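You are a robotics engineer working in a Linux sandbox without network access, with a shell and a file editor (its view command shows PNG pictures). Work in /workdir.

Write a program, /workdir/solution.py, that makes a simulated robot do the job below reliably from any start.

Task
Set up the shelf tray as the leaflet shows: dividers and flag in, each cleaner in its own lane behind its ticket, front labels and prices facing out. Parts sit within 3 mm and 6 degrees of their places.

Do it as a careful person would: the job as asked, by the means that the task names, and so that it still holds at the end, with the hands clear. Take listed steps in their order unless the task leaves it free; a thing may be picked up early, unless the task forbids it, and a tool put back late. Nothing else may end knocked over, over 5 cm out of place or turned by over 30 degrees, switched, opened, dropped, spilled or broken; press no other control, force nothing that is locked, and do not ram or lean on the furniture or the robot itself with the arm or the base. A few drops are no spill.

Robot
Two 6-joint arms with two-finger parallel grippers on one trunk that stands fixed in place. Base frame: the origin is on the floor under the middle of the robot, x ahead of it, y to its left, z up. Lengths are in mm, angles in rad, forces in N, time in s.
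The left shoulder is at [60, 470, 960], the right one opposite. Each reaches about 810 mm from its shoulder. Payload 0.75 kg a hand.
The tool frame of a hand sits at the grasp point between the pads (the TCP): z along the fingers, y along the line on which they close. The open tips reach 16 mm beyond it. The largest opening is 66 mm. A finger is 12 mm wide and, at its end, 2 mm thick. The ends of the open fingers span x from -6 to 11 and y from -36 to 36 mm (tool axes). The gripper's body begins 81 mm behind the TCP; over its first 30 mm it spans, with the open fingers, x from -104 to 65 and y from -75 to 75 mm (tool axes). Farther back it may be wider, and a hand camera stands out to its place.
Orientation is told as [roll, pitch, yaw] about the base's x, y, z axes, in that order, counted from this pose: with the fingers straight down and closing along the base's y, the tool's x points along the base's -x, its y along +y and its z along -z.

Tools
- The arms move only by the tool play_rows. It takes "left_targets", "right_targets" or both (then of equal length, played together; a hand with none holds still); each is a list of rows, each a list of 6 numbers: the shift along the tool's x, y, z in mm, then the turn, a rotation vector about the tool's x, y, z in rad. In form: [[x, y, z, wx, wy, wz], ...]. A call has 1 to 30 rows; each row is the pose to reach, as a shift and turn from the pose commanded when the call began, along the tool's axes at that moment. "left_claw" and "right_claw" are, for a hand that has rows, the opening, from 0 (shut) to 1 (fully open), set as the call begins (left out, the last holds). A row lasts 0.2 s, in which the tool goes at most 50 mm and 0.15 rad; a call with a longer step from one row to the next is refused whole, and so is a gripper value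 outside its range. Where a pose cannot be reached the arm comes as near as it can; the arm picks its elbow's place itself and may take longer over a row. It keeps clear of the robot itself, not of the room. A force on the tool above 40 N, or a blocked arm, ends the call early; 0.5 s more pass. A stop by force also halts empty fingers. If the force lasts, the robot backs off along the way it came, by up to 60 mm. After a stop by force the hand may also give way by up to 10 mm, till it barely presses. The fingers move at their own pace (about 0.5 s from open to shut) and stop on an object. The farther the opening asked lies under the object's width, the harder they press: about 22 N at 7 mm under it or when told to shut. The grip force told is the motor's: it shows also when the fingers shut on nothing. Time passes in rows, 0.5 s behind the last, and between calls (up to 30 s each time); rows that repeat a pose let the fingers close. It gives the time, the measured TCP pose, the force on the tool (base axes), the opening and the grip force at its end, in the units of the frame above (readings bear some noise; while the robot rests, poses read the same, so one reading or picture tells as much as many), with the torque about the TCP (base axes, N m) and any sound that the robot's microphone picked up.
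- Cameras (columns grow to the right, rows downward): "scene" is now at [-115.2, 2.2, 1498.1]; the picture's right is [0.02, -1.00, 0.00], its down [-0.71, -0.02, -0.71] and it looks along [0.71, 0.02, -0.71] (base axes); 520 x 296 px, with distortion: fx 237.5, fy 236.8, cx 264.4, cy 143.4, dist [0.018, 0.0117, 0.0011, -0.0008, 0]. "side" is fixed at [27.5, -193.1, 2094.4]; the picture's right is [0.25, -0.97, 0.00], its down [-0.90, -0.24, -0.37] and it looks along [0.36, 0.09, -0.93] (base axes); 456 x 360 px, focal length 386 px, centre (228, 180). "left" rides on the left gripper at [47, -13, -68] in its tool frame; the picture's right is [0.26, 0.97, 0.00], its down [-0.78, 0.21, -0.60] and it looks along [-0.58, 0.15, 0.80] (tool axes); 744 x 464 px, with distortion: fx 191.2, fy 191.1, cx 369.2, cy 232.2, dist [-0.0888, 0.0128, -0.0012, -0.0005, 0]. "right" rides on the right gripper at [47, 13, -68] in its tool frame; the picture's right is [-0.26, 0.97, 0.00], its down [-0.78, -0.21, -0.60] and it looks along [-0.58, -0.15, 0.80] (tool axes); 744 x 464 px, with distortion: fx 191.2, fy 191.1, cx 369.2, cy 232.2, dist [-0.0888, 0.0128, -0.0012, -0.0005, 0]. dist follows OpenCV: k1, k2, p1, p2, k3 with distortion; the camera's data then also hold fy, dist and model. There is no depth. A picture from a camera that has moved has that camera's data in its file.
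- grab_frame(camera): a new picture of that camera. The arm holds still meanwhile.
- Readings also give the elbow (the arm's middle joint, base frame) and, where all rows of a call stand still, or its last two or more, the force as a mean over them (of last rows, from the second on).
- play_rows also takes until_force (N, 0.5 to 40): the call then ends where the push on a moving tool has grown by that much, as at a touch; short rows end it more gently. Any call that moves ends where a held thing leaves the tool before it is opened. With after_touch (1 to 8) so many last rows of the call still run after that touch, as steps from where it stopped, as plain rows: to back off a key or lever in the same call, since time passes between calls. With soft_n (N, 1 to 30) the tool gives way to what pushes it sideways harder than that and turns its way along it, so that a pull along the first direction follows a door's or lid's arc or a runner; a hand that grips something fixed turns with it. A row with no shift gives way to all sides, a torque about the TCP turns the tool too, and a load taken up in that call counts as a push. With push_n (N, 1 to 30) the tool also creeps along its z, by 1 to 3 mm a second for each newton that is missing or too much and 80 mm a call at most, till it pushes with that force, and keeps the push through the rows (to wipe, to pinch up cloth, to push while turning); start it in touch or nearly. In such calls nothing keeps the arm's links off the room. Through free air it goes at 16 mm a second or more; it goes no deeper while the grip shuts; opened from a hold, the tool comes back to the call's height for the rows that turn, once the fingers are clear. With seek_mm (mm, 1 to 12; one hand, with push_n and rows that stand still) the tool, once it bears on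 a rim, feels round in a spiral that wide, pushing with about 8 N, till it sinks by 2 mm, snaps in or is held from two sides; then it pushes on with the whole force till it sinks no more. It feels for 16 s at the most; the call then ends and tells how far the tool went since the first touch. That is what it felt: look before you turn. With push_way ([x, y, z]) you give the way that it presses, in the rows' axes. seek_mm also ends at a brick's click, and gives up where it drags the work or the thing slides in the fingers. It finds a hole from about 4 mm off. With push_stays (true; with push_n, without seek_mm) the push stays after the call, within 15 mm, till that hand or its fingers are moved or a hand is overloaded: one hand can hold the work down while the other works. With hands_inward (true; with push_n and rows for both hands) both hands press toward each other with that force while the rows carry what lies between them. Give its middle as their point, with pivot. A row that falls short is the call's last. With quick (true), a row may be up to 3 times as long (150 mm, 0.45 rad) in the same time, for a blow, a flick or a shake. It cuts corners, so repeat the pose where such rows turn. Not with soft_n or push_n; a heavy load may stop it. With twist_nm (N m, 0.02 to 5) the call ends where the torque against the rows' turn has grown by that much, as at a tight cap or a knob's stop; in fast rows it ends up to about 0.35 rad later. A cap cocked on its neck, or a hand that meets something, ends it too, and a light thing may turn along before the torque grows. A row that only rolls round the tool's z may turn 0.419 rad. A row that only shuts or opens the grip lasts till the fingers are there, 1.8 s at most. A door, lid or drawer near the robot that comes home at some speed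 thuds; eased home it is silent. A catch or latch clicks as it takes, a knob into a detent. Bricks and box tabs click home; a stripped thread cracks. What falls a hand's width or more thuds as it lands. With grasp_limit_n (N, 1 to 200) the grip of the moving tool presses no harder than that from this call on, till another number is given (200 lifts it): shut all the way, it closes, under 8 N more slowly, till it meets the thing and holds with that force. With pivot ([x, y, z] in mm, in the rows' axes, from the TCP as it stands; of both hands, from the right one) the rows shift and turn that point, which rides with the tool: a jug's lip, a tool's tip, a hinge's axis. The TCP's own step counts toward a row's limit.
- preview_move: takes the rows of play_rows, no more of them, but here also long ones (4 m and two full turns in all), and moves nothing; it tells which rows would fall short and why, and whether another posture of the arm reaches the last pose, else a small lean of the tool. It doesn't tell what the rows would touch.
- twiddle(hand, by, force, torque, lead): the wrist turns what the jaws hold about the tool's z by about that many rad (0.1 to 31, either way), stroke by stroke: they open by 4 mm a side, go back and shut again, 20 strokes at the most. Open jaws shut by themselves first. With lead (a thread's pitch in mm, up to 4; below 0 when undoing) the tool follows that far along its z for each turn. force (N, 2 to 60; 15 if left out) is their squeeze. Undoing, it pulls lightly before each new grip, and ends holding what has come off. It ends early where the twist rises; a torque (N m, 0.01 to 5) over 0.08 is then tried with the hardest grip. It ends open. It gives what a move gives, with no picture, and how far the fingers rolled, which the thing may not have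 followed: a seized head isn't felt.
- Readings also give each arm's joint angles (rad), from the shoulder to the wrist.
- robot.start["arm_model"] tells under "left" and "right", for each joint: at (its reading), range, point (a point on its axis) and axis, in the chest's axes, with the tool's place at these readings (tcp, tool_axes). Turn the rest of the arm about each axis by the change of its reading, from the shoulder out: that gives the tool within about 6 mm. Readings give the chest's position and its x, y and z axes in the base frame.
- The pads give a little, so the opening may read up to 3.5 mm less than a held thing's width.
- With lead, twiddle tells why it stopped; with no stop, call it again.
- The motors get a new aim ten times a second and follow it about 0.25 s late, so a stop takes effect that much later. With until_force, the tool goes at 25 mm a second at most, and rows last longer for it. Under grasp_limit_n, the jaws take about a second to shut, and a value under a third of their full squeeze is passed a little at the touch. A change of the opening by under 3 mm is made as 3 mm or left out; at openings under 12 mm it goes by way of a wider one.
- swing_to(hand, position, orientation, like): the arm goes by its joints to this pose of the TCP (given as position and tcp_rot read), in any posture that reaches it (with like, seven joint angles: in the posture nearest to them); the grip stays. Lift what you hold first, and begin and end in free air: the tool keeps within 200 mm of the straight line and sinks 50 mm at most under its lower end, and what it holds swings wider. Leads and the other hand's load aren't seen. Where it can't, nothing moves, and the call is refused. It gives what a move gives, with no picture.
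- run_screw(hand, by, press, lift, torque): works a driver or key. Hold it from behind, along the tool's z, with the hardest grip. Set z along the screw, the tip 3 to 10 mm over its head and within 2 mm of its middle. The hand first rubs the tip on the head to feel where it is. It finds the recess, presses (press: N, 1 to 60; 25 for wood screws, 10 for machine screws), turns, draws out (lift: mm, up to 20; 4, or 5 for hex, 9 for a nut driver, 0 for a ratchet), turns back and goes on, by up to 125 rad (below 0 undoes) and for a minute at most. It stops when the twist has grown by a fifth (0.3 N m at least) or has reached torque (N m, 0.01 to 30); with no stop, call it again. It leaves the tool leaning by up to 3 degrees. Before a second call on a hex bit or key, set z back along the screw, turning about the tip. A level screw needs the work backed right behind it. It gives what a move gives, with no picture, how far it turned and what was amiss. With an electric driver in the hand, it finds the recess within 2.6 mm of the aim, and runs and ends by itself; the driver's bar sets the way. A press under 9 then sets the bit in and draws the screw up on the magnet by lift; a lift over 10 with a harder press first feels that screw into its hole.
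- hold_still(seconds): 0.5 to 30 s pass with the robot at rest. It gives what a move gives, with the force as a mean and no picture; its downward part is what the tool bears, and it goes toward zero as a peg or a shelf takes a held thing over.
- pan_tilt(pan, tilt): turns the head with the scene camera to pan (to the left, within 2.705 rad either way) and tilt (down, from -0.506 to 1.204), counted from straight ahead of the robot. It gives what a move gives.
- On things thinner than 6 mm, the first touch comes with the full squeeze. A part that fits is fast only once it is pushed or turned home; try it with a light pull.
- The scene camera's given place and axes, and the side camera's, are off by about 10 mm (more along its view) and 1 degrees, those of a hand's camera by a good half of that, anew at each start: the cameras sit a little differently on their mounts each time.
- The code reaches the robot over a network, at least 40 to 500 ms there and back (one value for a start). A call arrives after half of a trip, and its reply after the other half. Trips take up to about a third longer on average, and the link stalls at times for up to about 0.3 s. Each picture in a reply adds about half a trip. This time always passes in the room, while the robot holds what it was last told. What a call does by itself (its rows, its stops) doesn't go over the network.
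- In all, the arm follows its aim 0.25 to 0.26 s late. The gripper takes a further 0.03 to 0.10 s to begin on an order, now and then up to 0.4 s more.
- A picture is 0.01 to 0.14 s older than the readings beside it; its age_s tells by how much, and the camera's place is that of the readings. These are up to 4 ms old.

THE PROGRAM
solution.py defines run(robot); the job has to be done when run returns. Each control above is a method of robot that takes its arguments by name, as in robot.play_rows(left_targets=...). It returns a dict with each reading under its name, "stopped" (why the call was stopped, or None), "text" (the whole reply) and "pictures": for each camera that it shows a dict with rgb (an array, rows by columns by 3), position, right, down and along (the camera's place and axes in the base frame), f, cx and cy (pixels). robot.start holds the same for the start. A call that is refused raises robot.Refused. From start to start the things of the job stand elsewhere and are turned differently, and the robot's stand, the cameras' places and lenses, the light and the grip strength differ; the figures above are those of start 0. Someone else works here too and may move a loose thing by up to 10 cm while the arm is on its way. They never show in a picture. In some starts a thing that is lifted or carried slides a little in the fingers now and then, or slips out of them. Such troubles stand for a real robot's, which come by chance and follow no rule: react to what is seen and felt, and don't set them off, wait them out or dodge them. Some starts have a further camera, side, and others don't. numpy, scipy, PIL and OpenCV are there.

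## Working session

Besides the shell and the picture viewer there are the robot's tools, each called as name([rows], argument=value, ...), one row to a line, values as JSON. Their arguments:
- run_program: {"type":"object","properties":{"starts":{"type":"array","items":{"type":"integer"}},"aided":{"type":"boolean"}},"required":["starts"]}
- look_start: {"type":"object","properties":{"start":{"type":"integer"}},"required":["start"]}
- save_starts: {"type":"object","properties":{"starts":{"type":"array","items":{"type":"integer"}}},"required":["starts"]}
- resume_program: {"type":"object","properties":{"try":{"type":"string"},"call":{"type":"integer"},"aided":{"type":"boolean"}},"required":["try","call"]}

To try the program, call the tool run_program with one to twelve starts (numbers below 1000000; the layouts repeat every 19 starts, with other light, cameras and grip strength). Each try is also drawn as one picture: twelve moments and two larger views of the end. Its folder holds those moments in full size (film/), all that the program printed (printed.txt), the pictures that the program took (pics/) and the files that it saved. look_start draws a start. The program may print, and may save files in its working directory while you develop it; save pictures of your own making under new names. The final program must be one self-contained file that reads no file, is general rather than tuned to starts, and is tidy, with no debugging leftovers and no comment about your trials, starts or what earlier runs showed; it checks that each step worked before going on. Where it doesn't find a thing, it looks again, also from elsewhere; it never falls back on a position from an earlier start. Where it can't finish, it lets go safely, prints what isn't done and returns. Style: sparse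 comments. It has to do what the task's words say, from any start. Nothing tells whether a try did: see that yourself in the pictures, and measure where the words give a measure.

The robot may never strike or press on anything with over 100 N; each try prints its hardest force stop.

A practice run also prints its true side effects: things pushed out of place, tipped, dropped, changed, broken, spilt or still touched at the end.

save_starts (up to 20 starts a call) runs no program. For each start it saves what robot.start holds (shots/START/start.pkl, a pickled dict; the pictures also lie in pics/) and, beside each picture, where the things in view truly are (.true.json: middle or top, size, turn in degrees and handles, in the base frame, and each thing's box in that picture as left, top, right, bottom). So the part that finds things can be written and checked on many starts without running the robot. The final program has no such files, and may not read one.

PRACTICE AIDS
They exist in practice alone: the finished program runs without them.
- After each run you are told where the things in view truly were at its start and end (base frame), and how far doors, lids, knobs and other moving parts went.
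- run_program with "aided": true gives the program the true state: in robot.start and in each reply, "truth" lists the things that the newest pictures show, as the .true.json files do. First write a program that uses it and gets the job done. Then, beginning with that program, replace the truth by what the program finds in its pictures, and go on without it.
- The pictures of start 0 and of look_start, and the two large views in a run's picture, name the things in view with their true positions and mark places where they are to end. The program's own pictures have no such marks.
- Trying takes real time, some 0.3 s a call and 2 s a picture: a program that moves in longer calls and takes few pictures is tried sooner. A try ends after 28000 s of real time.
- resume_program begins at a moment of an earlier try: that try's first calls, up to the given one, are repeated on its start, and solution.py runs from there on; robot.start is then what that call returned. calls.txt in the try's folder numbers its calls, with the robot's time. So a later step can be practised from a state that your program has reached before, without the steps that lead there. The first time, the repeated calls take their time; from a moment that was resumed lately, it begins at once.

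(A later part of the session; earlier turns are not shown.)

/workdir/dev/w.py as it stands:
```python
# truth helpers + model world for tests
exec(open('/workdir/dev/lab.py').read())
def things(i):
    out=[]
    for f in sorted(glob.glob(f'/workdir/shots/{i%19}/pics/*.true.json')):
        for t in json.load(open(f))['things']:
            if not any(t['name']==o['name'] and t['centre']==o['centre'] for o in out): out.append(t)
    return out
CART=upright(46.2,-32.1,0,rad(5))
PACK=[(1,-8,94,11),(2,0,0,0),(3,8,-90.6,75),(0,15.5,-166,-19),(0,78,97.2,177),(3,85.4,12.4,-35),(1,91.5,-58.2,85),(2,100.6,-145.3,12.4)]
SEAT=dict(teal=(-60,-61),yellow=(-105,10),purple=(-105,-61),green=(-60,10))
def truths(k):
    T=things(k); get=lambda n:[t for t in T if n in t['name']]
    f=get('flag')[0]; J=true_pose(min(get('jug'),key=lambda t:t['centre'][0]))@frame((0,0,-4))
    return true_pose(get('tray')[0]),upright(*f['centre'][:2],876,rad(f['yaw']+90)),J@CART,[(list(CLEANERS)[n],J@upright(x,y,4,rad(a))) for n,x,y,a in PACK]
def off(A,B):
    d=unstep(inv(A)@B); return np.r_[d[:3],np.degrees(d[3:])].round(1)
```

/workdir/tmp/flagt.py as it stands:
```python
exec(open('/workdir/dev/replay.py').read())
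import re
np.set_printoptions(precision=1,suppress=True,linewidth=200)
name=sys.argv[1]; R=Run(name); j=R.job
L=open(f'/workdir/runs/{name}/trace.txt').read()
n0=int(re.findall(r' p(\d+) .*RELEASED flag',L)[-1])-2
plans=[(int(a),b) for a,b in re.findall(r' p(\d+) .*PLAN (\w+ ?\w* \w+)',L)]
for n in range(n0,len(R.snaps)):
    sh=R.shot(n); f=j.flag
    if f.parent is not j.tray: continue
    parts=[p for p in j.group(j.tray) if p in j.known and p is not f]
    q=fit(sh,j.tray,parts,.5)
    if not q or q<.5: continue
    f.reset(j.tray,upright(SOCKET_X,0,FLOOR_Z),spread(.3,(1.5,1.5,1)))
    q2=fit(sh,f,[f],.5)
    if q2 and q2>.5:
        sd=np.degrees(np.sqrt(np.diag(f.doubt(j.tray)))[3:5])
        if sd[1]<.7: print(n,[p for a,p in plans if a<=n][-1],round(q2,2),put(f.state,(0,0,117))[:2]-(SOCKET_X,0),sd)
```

```bash
cd /workdir; grep -n "flag" runs/015_start95/trace.txt | head -80
```

```text
518:[381 p141 678s] PLAN flag left [ 534.  413. 1014.] az-1 t80u > [ 568.    0. 1018.] az3 t80u goal  | tray 
522:[386 p142 700s]     fit flag L141=0.51  [-0.1  0.2  0.   0.1  0.1  0. ] 
527:[390 p143 706s]     fit flag L142=0.57  [-0.1  0.1 -0.   0.1 -0.  -0.1] 
533:[396 p145 712s]     fit flag R143=0.82 L144=0.49  [-0.4  0.1  0.   0.   0.1 -0.1] 
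538:[400 p147 723s]     fit flag R145=0.52 L146=0.78  [ 0.6  0.1  0.3  0.  -0.   0.4] 
542:[403 p149 726s]     fit flag R147=0.64 L148=0.79  [-0.2  0.  -0.1  0.   0.   0.2] 
550:[409 p151 736s]     fit flag R149=0.67 L150=0.71  [-0.3 -0.  -0.2  0.   0.   0. ] 
557:[414 p153 742s]     fit flag R151=0.76 L152=0.61  [ 0.1  0.3  0.3  1.1  0.  -0.9] 
558:[414 p153 742s]  RELEASED flag [-0.3  0.1  0.   0.8 -0.1 -0.4]  | tray 
1080:[800 p278 1538s]     fit flag L274=0.59 L275=0.81 R276=0.32 R277=0.56 JUMP L274=0.71 L275=0.9 R276=0.61 R277=0.89  [-4.8  0.7  0.2 -0.6 -0.1  1.9] 
1089:[800 p278 1538s] REVIEW ['flag'] 
1097:      end flag [-5.3  0.8  0.4  0.3 -0.4  1.4] 
1106:[800 p278 1538s]  FIND flag
1109:[802 p279 1563s]     fit flag L278=0.92  [ 0.3 -0.1  0.1 -0.  -0.1 -0.2] 
```

```bash
cd /workdir && sed -n 518,562p runs/015_start95/trace.txt | cut -c1-190; sed -n 1078,1120p runs/015_start95/trace.txt | cut -c1-190; OMP_NUM_THREADS=1 timeout 400 python3 tmp/flagt.py 015_start95 | head -20
```

```text
[381 p141 678s] PLAN flag left [ 534.  413. 1014.] az-1 t80u > [ 568.    0. 1018.] az3 t80u goal  | tray 
[383 p141 691s]   go right [ 585. -137. 1055.] az90 t65u ok [-3.2  1.4 -0.8  0.  -0.4 -0. ] bow 1
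[385 p141 700s]   go left [ 464.  414. 1024.] az-1 t80u ok [-0.1 -0.5  1.4  0.1  0.1 -0.3] bow -1
[386 p142 700s]     fit holder L141=0.52  [-0.   0.8  0.5  0.1 -0.   0.1] 
[386 p142 700s]     fit flag L141=0.51  [-0.1  0.2  0.   0.1  0.1  0. ] 
[387 p142 702s]      glide l  [ 481.5  413.6 1021.7] miss [ 1.3 -1.   2.7] [ 0.2 -0.1 -0.2] F [-5.  -0.1 -0.1] 
[388 p142 704s]      glide l  [ 513.   413.3 1017.2] miss [0.3 0.1 0.9] [ 0.3 -0.   0.1] F [-4.5  0.5  0.9] 
[389 p142 706s]      glide l  [ 528.4  413.2 1015. ] miss [0.3 0.9 0.1] [-0.2 -0.   0. ] F [-5.5  1.5  0.4] 
[390 p143 706s]     fit holder L142=0.57  [-0.3  0.4  0.1  0.1 -0.  -0.1] 
[390 p143 706s]     fit flag L142=0.57  [-0.1  0.1 -0.   0.1 -0.  -0.1] 
[391 p143 707s]      glide l  [ 533.9  413.2 1014.2] miss [-0.2 -0.6  0.6] [-0.1 -0.  -0. ] F [-5.3  0.7  0. ] 
[392 p143 708s]    grip left 0 -> 12.9
[393 p143 710s]      glide l  [ 533.8  412.6 1022.8] miss [-0.1  0.1 -0.1] [ 0.1  0.3 -0.1] F [ 0.4 -1.1 -6.5] T
[394 p143 712s]      glide l  [ 533.8  412.6 1074.5] miss [-0.1 -1.6  0.8] [ 0.3  0.3 -0.3] F [ 1.  -0.1 -5.4] T
[396 p145 712s]     fit holder R143=0.77 L144=None  [ 0.5 -0.1  0.   0.  -0.   0.2] 
[396 p145 712s]     fit flag R143=0.82 L144=0.49  [-0.4  0.1  0.   0.   0.1 -0.1] 
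[396 p145 712s]    inspect True vs place [146.7 289.8  56.8  -0.2   0.4  -3.5] sd [1.1 1.8 0.9 0.3 0.3 0.7] gap 12.9  | tray 
[396 p145 712s]  pick True gap 12.9
[398 p145 723s]   go left [ 568.    0. 1078.] az3 t80u ok [-2.9  1.5 -0.4 -0.2 -0.   0.1] bow -1
[400 p147 723s]     fit tray R145=0.72 L146=None  [-0.1  0.  -0.   0.   0.  -0. ] 
[400 p147 723s]     fit flag R145=0.52 L146=0.78  [ 0.6  0.1  0.3  0.  -0.   0.4] 
[400 p147 723s]    inspect True vs place [ 2.1  2.  63.1  0.2  0.   0.7] sd [0.5 1.1 0.6 0.3 0.2 0.5] gap 12.8  | tray 
[401 p147 726s]      glide l  [ 567.3    0.1 1062.5] miss [-0.8 -0.   0.2] [ 0.  -0.1  0.1] F [ 6.3 -9.3 -1. ] 
[403 p149 726s]     fit tray R147=0.7 L148=None  [-0.  0. -0.  0. -0.  0.] 
[403 p149 726s]     fit flag R147=0.64 L148=0.79  [-0.2  0.  -0.1  0.   0.   0.2] 
[403 p149 726s]    inspect True vs place [-0.5  0.4 44.8  0.2 -0.1  0.2] sd [0.5 1.  0.6 0.3 0.2 0.4] gap 12.8  | tray 
[404 p149 729s]      glide l  [ 567.3    0.1 1058.1] miss [-0.1  0.4  0.4] [ 0.1 -0.   0.1] F [  7.2 -11.6  -1. ] 
[405 p149 731s]      glide l  [ 567.3    0.1 1050.6] miss [-0.4 -0.  -1.4] [0.2 0.1 0.3] F [-0.6 -1.6  1.6] T
[406 p149 733s]      glide l  [ 567.3    0.1 1045.6] miss [-0.2  0.1 -1.6] [0.  0.  0.2] F [-0.2 -0.8  1.7] T
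[407 p149 736s]      glide l  [ 567.3    0.1 1015.9] miss [-1.  -0.6  2.2] [-0.1 -0.6  0.7] F [-2.9  3.4  4.6] T
[407 p149 736s]        foot [0.3 1.  0.3]
[409 p151 736s]     fit tray R149=0.67 L150=0.8  [ 0.4  0.6  0.9  0.1 -0.  -0. ] 
[409 p151 736s]     fit flag R149=0.67 L150=0.71  [-0.3 -0.  -0.2  0.   0.   0. ] 
[409 p151 736s]    inspect True vs place [-0.   0.5 -0.3  0.6 -0.6  0.1] sd [0.5 0.6 0.6 0.2 0.2 0.4] gap 12.8  | tray 
[409 p151 736s]  lower True
[410 p151 738s]    grip left 40 -> 39.8
[411 p151 740s]      glide l  [ 544.4   -1.4 1019.2] miss [-0.5 -0.1  0.7] [-0.2 -0.2  0.1] F [  8.2 -12.   -2.7] T
[412 p151 742s]      glide l  [ 495.4   -3.2 1026.2] miss [-0.9 -0.1  0.6] [-0.1 -0.1  0.1] F [  5.2 -12.   -1.7] T
[414 p153 742s]     fit tray R151=0.71 L152=0.5 JUMP L152=0.51 R151=0.72  [-1.8  0.4  0.1  0.2 -0.1 -0.8] 
[414 p153 742s]     fit flag R151=0.76 L152=0.61  [ 0.1  0.3  0.3  1.1  0.  -0.9] 
[414 p153 742s]  RELEASED flag [-0.3  0.1  0.   0.8 -0.1 -0.4]  | tray 
[414 p153 742s] PLAN toilet cleaner right [ 490. -523. 1026.] az73 t35u > [ 469.  -35. 1034.] az62 t35u stand tray [-31.  -43.7]  | tray 
[415 p153 750s]   go left [ 368.   57. 1079.] az-45 t50u ok [ 0.8  1.7 -1.  -0.  -0.   0.2] bow 1
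[416 p153 756s]   go right [ 490. -523. 1074.] az73 t35u ok [-0.1  0.  -1.7  0.2  0.3 -0.1] bow 1
[417 p154 756s]     fit carton R153=0.78  [-0.9 -0.7 -1.6 -0.1  0.3  0.2] 
[800 p278 1538s]     fit yellow ticket L274=0.68 L275=0.87 R276=0.69 R277=0.91  [ 0.   0.2  0.  -0.1  0.  -0. ] 
[800 p278 1538s]     fit teal ticket L274=0.29 L275=0.81 R276=0.64 R277=0.84 JUMP L274=0.44 L275=0.81 R276=0.61 R277=0.86  [-0.3  0.1  0.8  0.1 -0.2  0.1] 
[800 p278 1538s]     fit flag L274=0.59 L275=0.81 R276=0.32 R277=0.56 JUMP L274=0.71 L275=0.9 R276=0.61 R277=0.89  [-4.8  0.7  0.2 -0.6 -0.1  1.9] 
[800 p278 1538s]     fit toilet cleaner L274=0.4 L275=0.57 R276=None R277=0.66 JUMP R277=0.71 R276=None L275=0.58 L274=0.42  [-0.   0.5 -0.2  0.1  0.1 -0.3] lead 45
[800 p278 1538s]     fit bathroom cleaner L274=0.61 L275=0.73 R276=None R277=0.7  [ 0.  -0.  -0.1 -0.  -0.  -0.1] lead 45
[800 p278 1538s]     fit floor cleaner L274=0.48 L275=0.68 R276=0.79 R277=0.67 JUMP L274=0.67 L275=0.78 R276=0.81 R277=0.77  [ 0.6 -0.6 -0.3  0.  -0.1  1.1] lead 45
[800 p278 1538s]     fit bleach L274=None L275=None R276=0.86 R277=None  [ 0.2 -0.1 -0.  -0.  -0.  -0.7] lead 45
[800 p278 1538s]     fit toilet cleaner L274=0.44 L275=0.65 R276=0.71 R277=0.66  [-0.2  0.1  0.1  0.   0.   0.2] lead 45
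[800 p278 1538s]     fit bathroom cleaner L274=0.79 L275=0.82 R276=0.87 R277=0.73  [ 0.  -0.1 -0.2 -0.  -0.1  0.2] lead 45
[800 p278 1538s]     fit floor cleaner L274=0.58 L275=0.82 R276=0.75 R277=0.86  [-0.5 -0.4  0.  -0.1  0.  -0.2] lead 45
[800 p278 1538s]     fit bleach L274=0.77 L275=0.78 R276=0.46 R277=0.72  [-0.2 -0.1 -0.  -0.   0.  -0. ] lead 34
[800 p278 1538s] REVIEW ['flag'] 
      end divider [ 0.2 -0.3 -0.  -0.1  0.4 -0. ] 
      end divider [ 0.2 -0.  -0.  -0.   0.3 -0.3] 
      end divider [-0.1 -0.3 -0.   0.1  0.2 -0.1] 
      end green ticket [-0.1 -0.2 -0.   0.1  0.2 -0.1] 
      end purple ticket [ 0.2 -0.   0.  -0.   0.3  0.1] 
      end yellow ticket [ 0.2  0.4 -0.  -0.2  0.3  0.2] 
      end teal ticket [-0.2  0.3  1.1  0.1  0.   0.5] 
      end flag [-5.3  0.8  0.4  0.3 -0.4  1.4] 
      end toilet cleaner [-0.2  0.8 -0.   0.1  0.1  0.2] 
      end bathroom cleaner [ 0.2  0.2 -0.1  0.   0.  -0.2] 
      end floor cleaner [ 0.5 -0.1 -0.2  0.  -0.1  1.2] 
      end bleach [-0.3 -0.3 -0.1 -0.  -0.   0.6] 
      end toilet cleaner [ 1.   1.1  0.1  0.  -0.   0.7] 
      end bathroom cleaner [-0.3  0.3 -0.1 -0.  -0.1  0.1] 
      end floor cleaner [ 0.1  0.  -0.1  0.  -0.  -0. ] 
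      end bleach [ 0.4  0.1 -0.  -0.  -0.   0. ]  | tray 
[800 p278 1538s]  FIND flag
[801 p278 1563s]   go left [ 480.   32. 1147.] az-15 t50u ok [-0.4 -0.2 -0.5  0.2 -0.   0. ] bow 1
[802 p279 1563s]     fit tray L278=0.73  [-0.3  0.6  0.1  0.   0.   0.2] 
[802 p279 1563s]     fit flag L278=0.92  [ 0.3 -0.1  0.1 -0.  -0.1 -0.2] 
[803 p279 1570s]   go left [ 225.  520. 1210.] az10 t25u ok [ 0.3 -0.1 -0.  -0.1  0.  -0.1] bow 1
[804 p279 1572s]   go right [ 225. -520. 1210.] az-10 t25u ok [-0.2 -1.  -0.1 -0.1  0.   0.1] bow 1
[804 p279 1572s] END cpu 303 [('left', array([ 0.3, -0.1, -0.2, -1.3,  0.1,  0.7]), array([-0.2,  0.1,  0.2]), array([ 54.6,  -6.3, -74.2]), array([-0. ,  0.1,  0.1,  0. , -0.1, -0.2])), ('r
151 flag left 0.76 [-2.  -0.6] [1.4 0.2]
152 flag left 0.75 [-1.7 -3.5] [0.2 0.3]
153 toilet cleaner right 0.51 [ 0.4 -0.1] [1.4 0.6]
155 toilet cleaner right 0.95 [-3.  -3.6] [0.4 0.7]
157 toilet cleaner right 0.95 [-2.6 -3.5] [0.4 0.7]
158 toilet cleaner right 0.77 [-1.  -3.4] [0.2 0.4]
159 toilet cleaner right 0.96 [-2.5 -3.7] [0.4 0.7]
162 toilet cleaner right 0.76 [-1.9 -0.1] [0.4 0.5]
163 toilet cleaner left 0.87 [-1.8 -0.6] [0.2 0.5]
164 toilet cleaner left 0.88 [-2.4 -0.4] [0.2 0.4]
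166 toilet cleaner left 0.92 [-1.9 -0.4] [0.2 0.3]
168 toilet cleaner left 0.8 [-1.8 -1.7] [0.5 0.4]
172 toilet cleaner left 0.83 [-2.1 -0.5] [0.6 0.6]
188 bathroom cleaner right 0.92 [-2.3 -0.5] [0.2 0.2]
190 bathroom cleaner right 0.82 [-1.9 -0.2] [0.2 0.2]
192 bathroom cleaner right 0.97 [-2.4 -0.2] [0.2 0.2]
193 floor cleaner right 0.61 [-1.8  0.6] [1.1 0.5]
194 floor cleaner right 0.53 [-1.8  0.6] [1.2 0.6]
196 floor cleaner right 0.57 [-1.9  0.9] [1.2 0.6]
200 floor cleaner right 0.8 [-2.8  0.1] [0.4 0.3]
```

```bash
cd /workdir && cat src/f_*.py && cat src/a_*.py && ls tmp/src_* -d && cat dev/fake.py | head -60
```

```text
# ---------------------------------------------------------------- search

def probes(root, bodies, toward, pitch):
    """Points of some bodies that face a direction, in the root's axes, and their colours."""
    poses = [inv(root.pose()) @ body.pose() for body in bodies]
    P = np.vstack([put(T, body.shape.corners) for T, body in zip(poses, bodies)])
    eye, across = P.mean(0) + 3000 * unit(toward), np.linalg.svd(toward[None])[2][1:]
    flat = (P - P.mean(0)) @ across.T
    u, v = np.meshgrid(*(np.arange(a + pitch / 2, b, pitch) for a, b in zip(flat.min(0), flat.max(0))))
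    rays = unit(P.mean(0) + np.c_[u.ravel(), v.ravel()] @ across - eye)
    depth, colour = np.full(len(rays), np.inf), np.full((len(rays), 3), np.nan)
    for T, body in zip(poses, bodies):
        t, piece = body.shape.cast(put(inv(T), eye), rays @ T[:3, :3])
        first = t < depth
        depth[first], colour[first] = t[first], body.shape.colours[piece[first]]
    seen = np.isfinite(colour[:, 0])
    return eye + rays[seen] * depth[seen, None], colour[seen]


def search(shots, groups, middle, reach, yaws, cell, count):
    """Upright poses at which groups of (points, colour, rival colour, weight) look more like colour than rival."""
    pad = int(max(norm(points[:, :2]).max() for points, *_ in groups) / cell) + 2
    nx, ny = (int(2 * r / cell) + 1 for r in reach)
    x, y = (m - r + cell * np.arange(-pad, n + pad) for m, r, n in zip(middle, reach, (nx, ny)))
    total, layers, masks = np.zeros((len(yaws), nx, ny), np.float32), {}, [shot.blind() for shot in shots]
    for points, colour, rival, weight in groups:
        wanted, votes = tone(np.array([colour, rival], np.float32)), {}
        for point in points:
            level = round(point[2] / 6) * 6
            if level not in layers:
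                P = np.stack(np.broadcast_arrays(x[:, None], y, middle[2] + level), -1).reshape(-1, 3)
                pixels = [shot.pixel(P).reshape(len(x), len(y), 2) for shot in shots]
                layers[level] = [(tone(shot.read(uv)), shot.inside(uv, 0) & (shot.read(uv, mask) == 0))
                                 for shot, uv, mask in zip(shots, pixels, masks)]
            if level not in votes:
                votes[level] = sum(free * (np.exp(-unlike(seen, wanted[0]) ** 2 / 2) - np.exp(-unlike(seen, wanted[1]) ** 2 / 2))
                                   for seen, free in layers[level]).astype(np.float32) * (weight / len(points) / len(shots))
            for layer, (i, j) in zip(total, pad + np.rint((turn(2, yaws) @ point)[:, :2] / cell).astype(int)):
                layer += votes[level][i:i + nx, j:j + ny]
    best, found = total.max(0), []
    for _ in range(count):
        i, j = np.unravel_index(best.argmax(), best.shape)
        found.append((best[i, j], upright(x[i + pad], y[j + pad], middle[2], yaws[total[:, i, j].argmax()])))
        best[np.hypot(x[pad:-pad, None] - x[i + pad], y[pad:-pad] - y[j + pad]) < 30] = -9
    return found


def by_colour(points, colours, most=40):
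    groups = []
    for colour in np.unique(colours, axis=0):
        P = points[(colours == colour).all(1)]
        groups.append((P[RNG.permutation(len(P))[:most]], colour, TABLE, np.sqrt(len(P))))
    return [(P, colour, rival, weight / sum(g[3] for g in groups)) for P, colour, rival, weight in groups]


def read_label(shot, bottle):
    """Evidence that a bottle is truly turned by 0, 2, 4 ... 358 degrees more than believed, from its print."""
    half, (low, high), ground, marks = PRINT[bottle.name]
    A, Z = np.meshgrid(np.arange(0, 360, 2.), np.arange(low, high, 1.5))
    wanted = np.tile(np.float32(ground), A.shape + (1,))
    for a, b, bottom, top, colour in marks:
        wanted[((A - a) % 360 <= b - a) & (Z >= bottom) & (Z < top)] = colour
    T, rows = bottle.pose(), CLEANERS[bottle.name]['rows']
    P, beside = (put(T, surface(rows, rad(A + d), Z).reshape(-1, 3)) for d in (0, 2))
    sight = shot.camera.pose()[:3, 3] - P
    face = (unit(np.cross(beside - P, T[:3, 2])) * unit(sight)).sum(1)
    seen = np.flatnonzero((face > .25) & shot.inside(shot.pixel(P)) & (np.abs((A.ravel() + 90) % 180 - 90) <= half))
    w = np.zeros(len(P))
    if len(seen):
        seen = seen[shot.cast(P[seen])[0] > norm(sight[seen]) - 6]
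        w[seen] = 1.5 * norm(beside - P)[seen] * face[seen] * (shot.f[0] / norm(sight[seen])) ** 2
    if w.sum() < 60:
        return np.zeros(180)
    blur = max(1., norm(sight[seen]).mean() / shot.f[0] * .6 / np.sqrt(face[seen].mean()))
    w = w.reshape(A.shape + (1,))

    def smooth(image, across, along):
        return gaussian_filter(image, (across, along, 0), mode=('nearest', 'wrap', 'nearest'))

    def detail(image):
        rest = (image - smooth(image * w, 10, 20) / cover) * (1, 1.5, 1.5) * np.sqrt(w)
        return rest.ravel() / np.sqrt((rest ** 2).sum() + 1e-4 * w.sum())

    cover, wanted = smooth(w, 10, 20) + 1e-9, tone(smooth(wanted, blur, 1.5 * blur))
    pictures = np.array([detail(tone(shot.read(shot.pixel(P + dz * T[:3, 2]).reshape(A.shape + (2,))))) for dz in range(-4, 5)])
    match = np.zeros(180)
    for k in range(180) if half == 90 else (0, 90):
        match[k] = (pictures @ detail(np.roll(wanted, k, 1))).max()
    return -min(w.sum() / 25, 30) * np.log(1 - np.clip(match, 0, .9) ** 2)


def lead(evidence):
    """By how much the best turn beats all that differ much from it."""
    return evidence.max() - np.roll(evidence, -evidence.argmax())[12:-11].max()
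"""Sets up the shelf tray: dividers, tickets, flag, then the back and the front row of cleaners.

All poses live in one Kalman filter, together with the errors of the arms and camera mounts. Pictures feed it
through edge fits of solid models; the free hand watches while the other one sets a thing down.
"""
import collections
import contextlib
import itertools

import cv2
import numpy as np
from scipy.ndimage import gaussian_filter, gaussian_filter1d, maximum_filter1d, minimum_filter1d
from scipy.spatial import ConvexHull

rad = np.radians
UP = np.array([0., 0., 1.])
RNG = np.random.default_rng(1)


# ---------------------------------------------------------------- geometry

def rot(v):
    return cv2.Rodrigues(np.asarray(v, float))[0]


def rotvec(R):
    w = np.array([R[2, 1] - R[1, 2], R[0, 2] - R[2, 0], R[1, 0] - R[0, 1]]) / 2
    s, c = np.linalg.norm(w), (np.trace(R) - 1) / 2
    if s < 1e-6:
        return w if c > 0 else cv2.Rodrigues(np.ascontiguousarray(R))[0].ravel()
    return w * np.arctan2(s, c) / s


def turn(axis, angle):
    i, j = (axis + 1) % 3, (axis + 2) % 3
    R = np.zeros(np.shape(angle) + (3, 3))
    R[..., axis, axis] = 1
    R[..., i, i] = R[..., j, j] = np.cos(angle)
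    R[..., j, i] = np.sin(angle)
    R[..., i, j] = -np.sin(angle)
    return R


def frame(p=(0, 0, 0), R=np.eye(3)):
    T = np.zeros(np.broadcast_shapes(np.shape(p)[:-1], R.shape[:-2]) + (4, 4))
    T[..., :3, :3], T[..., :3, 3], T[..., 3, 3] = R, p, 1
    return T


def inv(T):
    return np.linalg.inv(T)


def put(T, P):
    P = np.asarray(P, float)
    return P @ np.swapaxes(T[..., :3, :3], -1, -2) + (T[..., :3, 3] if P.ndim == 1 else T[..., None, :3, 3])


def shifted(T, d):
    return frame(T[..., :3, 3] + d, T[..., :3, :3])


def step(x):
    return frame(x[:3], rot(x[3:]))


def unstep(T):
    return np.r_[T[:3, 3], rotvec(T[:3, :3])]


def adjoint(T):
    R = T[:3, :3]
    return np.block([[R, np.cross(T[:3, 3], R.T).T], [np.zeros((3, 3)), R]])


def norm(v):
    return np.linalg.norm(v, axis=-1)


def unit(v):
    return v / np.maximum(norm(v), 1e-12)[..., None]


def wrap(a):
    return (a + np.pi) % (2 * np.pi) - np.pi


def heading(T):
    return np.arctan2(T[1, 0] - T[0, 1], T[0, 0] + T[1, 1])


def lean(T):
    return np.arccos(np.clip(T[2, 2], -1, 1))


def upright(x, y, z, yaw=0.):
    return frame((x, y, z), turn(2, yaw))


def spread(mm, deg):
    return np.r_[np.broadcast_to(mm, 3), rad(np.broadcast_to(deg, 3))]


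# ---------------------------------------------------------------- arm kinematics

SHOULDER = {'left': np.array([60., 470, 960]), 'right': np.array([60., -470, 960])}
AXES = (2, 1, 1, 2, 1, 2)
LINKS = np.array([[0, 0, 0], [59.55, 0, 300], [0, 0, 300], [0, 0, 0], [0, 0, 0], [0, 0, 199.8]])
Q_LOW, Q_HIGH = np.array([-2.6, -1.5, .40, -2.7, -1.75, -2.95]), np.array([2.6, 1.15, 2.8, 2.7, 2.12, 2.95])
DOWN = np.diag([-1., 1, -1])


def chain(side, q):
    """Frames at the six joints, then the tool."""
    T, out = frame(SHOULDER[side]), []
    for k, (axis, link) in enumerate(zip(AXES, LINKS)):
        T = T @ frame(R=turn(axis, q[..., k]))
        out.append(T)
        T = T @ frame(link)
    return out + [T]


def joints(side, T, bow):
    """Joint angles for tool poses, with the wrist bent down (bow 1) or up (bow -1); NaN beyond reach."""
    w = T[..., :3, 3] - T[..., :3, 2] * LINKS[5, 2] - SHOULDER[side]
    upper, fore, crank = norm(LINKS[1]), LINKS[2, 2], np.arctan2(LINKS[1, 0], LINKS[1, 2])
    c = (norm(w) ** 2 - upper ** 2 - fore ** 2) / (2 * upper * fore)
    bend = np.arccos(np.where(np.abs(c) < 1.03, np.clip(c, -1, 1), np.nan))
    yaw = np.arctan2(w[..., 1], w[..., 0])
    rise = np.arctan2(norm(w[..., :2]), w[..., 2]) - np.arctan2(fore * np.sin(bend), upper + fore * np.cos(bend))
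    M = turn(1, -rise - bend) @ turn(2, -yaw) @ T[..., :3, :3]
    return np.stack([yaw, rise - crank, bend + crank, np.arctan2(bow * M[..., 1, 2], bow * M[..., 0, 2]),
                     bow * np.arccos(np.clip(M[..., 2, 2], -1, 1)), np.arctan2(bow * M[..., 2, 1], -bow * M[..., 2, 0])], -1)


def slack(q, straight=.2):
    """Distance to the nearest joint limit or to a nearly straight wrist; negative beyond."""
    return np.nan_to_num(np.minimum(np.minimum(q - Q_LOW, Q_HIGH - q).min(-1), np.abs(q[..., 4]) - straight), nan=-1)


def attitude(azimuth, tilt, roll=0.):
    return turn(2, azimuth) @ turn(1, -tilt) @ DOWN @ turn(2, roll)
tmp/src_012
tmp/src_013
tmp/src_014
# kinematic stand-in: no pictures, perception = truth; checks the planner on all layouts
exec(open('/workdir/dev/w.py').read())
class Fake:
    def __init__(s,k):
        s.start=pickle.load(open(f'/workdir/shots/{k}/start.pkl','rb')); s.T={a:reading(s.start,a) for a in ('left','right')}; s.gap=dict(left=66,right=66); s.calls=s.rows=s.pics=0; s.bow=dict(left=1,right=1)
    def play_rows(s,**a):
        s.calls+=1
        for side in s.T:
            if side+'_targets' in a:
                R=np.array(a[side+'_targets']); assert len(R)<=30; s.rows+=len(R); P=[np.eye(4)]+[step(r) for r in R]
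                for x,y in zip(P,P[1:]):
                    d=unstep(inv(x)@y); assert norm(d[:3])<=50 and norm(d[3:])<=.15,d
                s.T[side]=s.T[side]@P[-1]
                if side+'_claw' in a: s.gap[side]=max(66*a[side+'_claw'],s.width)
        r=dict(stopped=None,time_s=0)
        for side,T in s.T.items():
            M=T[:3,:3]@DOWN; r[side+'_position']=T[:3,3]; r[side+'_tcp_rot']=[np.arctan2(M[2,1],M[2,2]),-np.arcsin(M[2,0]),np.arctan2(M[1,0],M[0,0])]; r[side+'_finger_gap']=s.gap[side]; r[side+'_joint angles']=[s.bow[side]]*7
        return r
    def pan_tilt(s,**a): pass
    class Refused(Exception): pass
    def swing_to(s,**a): raise s.Refused
_send=Arm.send
def send(s,aims,**o): s.robot.bow[s.side]=np.sign(aims[-1,4]); return _send(s,aims,**o)
Arm.send=send
Arm.lag=lambda s,Q:(0*Q,0*Q+1e-4)
def desc(G): z=G[:3,2]; return f'az{np.degrees(np.arctan2(z[1],z[0])):.0f} t{np.degrees(np.arccos(np.clip(-z[2],-1,1))):.0f}{"u" if G[2,0]<1e-6 else "T"}'
class Dry(Job):
    def shoot(s,arm=None): s.robot.pics+=1
    def match(s,shots,body): return [1]
    def calibrate(s,arm,shots): return True
    def face(s,shot,part): return True
    def sure(s,part): return True
    def sight(s,shot,body,need=2): return 1
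    def spots(s,*a): return []
    def hunt(s,shots,body,parent,poses):
        tr,ho,ca,bots=s.truth
        if body in s.bottles: body.reset(s.carton,inv(ca)@[T for n,T in bots if n==body.name][s.bottles.index(body)%2],SEATED)
        else: body.reset(None,dict(tray=tr,holder=ho,carton=ca)[body.name],SEATED)
        s.known+=[b for b in s.group(body) if b not in s.known]; return True
    def name_tickets(s,shots):
        s.tickets=[s.tickets[TICKET_SEATS.index(SEAT[c])] for c in TICKETS]
        for t,c in zip(s.tickets,TICKETS): t.name=c
        return True
    def plan(s,part,goal):
        r=Job.plan(s,part,goal); arm,k,place,left=r; s.robot.width=part.width; G=part.grasps[k]
        c=[s.effort(arm,part,[p],G[None],part.bows[k])[0].min() for p in (Place(part.parent,part.state),place)]
        s.out.append(f"{part.name[:4]}:{arm.side[0].upper()} {desc(part.pose()@G)}>{desc(place.pose()@G)}"+('' if place is goal else f'@{place.anchor.name[0]}{place.T[1,3]:.0f}')+f' q{arm.angles(shifted(place.pose()@G,s.rise(part,place.anchor)*UP),part.bows[k])[2]:.2f}'+f' {c[0]:.0f},{c[1]:.0f}'+' FLIP'*int(part.bows[k]<0)); s.hops_+=1
        return r
    def go(s,arm,T,opening=None,bow=1):
        r=Job.go(s,arm,T,opening,bow)
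        if not r: s.out.append(f'NOGO-{arm.side}{T[:3,3].round()}')
        return r
    def view(s,arm,targets,*a,**k):
        r=Job.view(s,arm,targets,*a,**k)
        if VERB: s.out.append(f'<{desc(arm.pose())} d{norm(arm.camera.pose()[:3,3]-targets.mean(0)):.0f}>')
        if not r: s.out.append('NOVIEW')
        return r
VERB='v' in sys.argv
def layout(k):
    if k<19: return truths(k)
```

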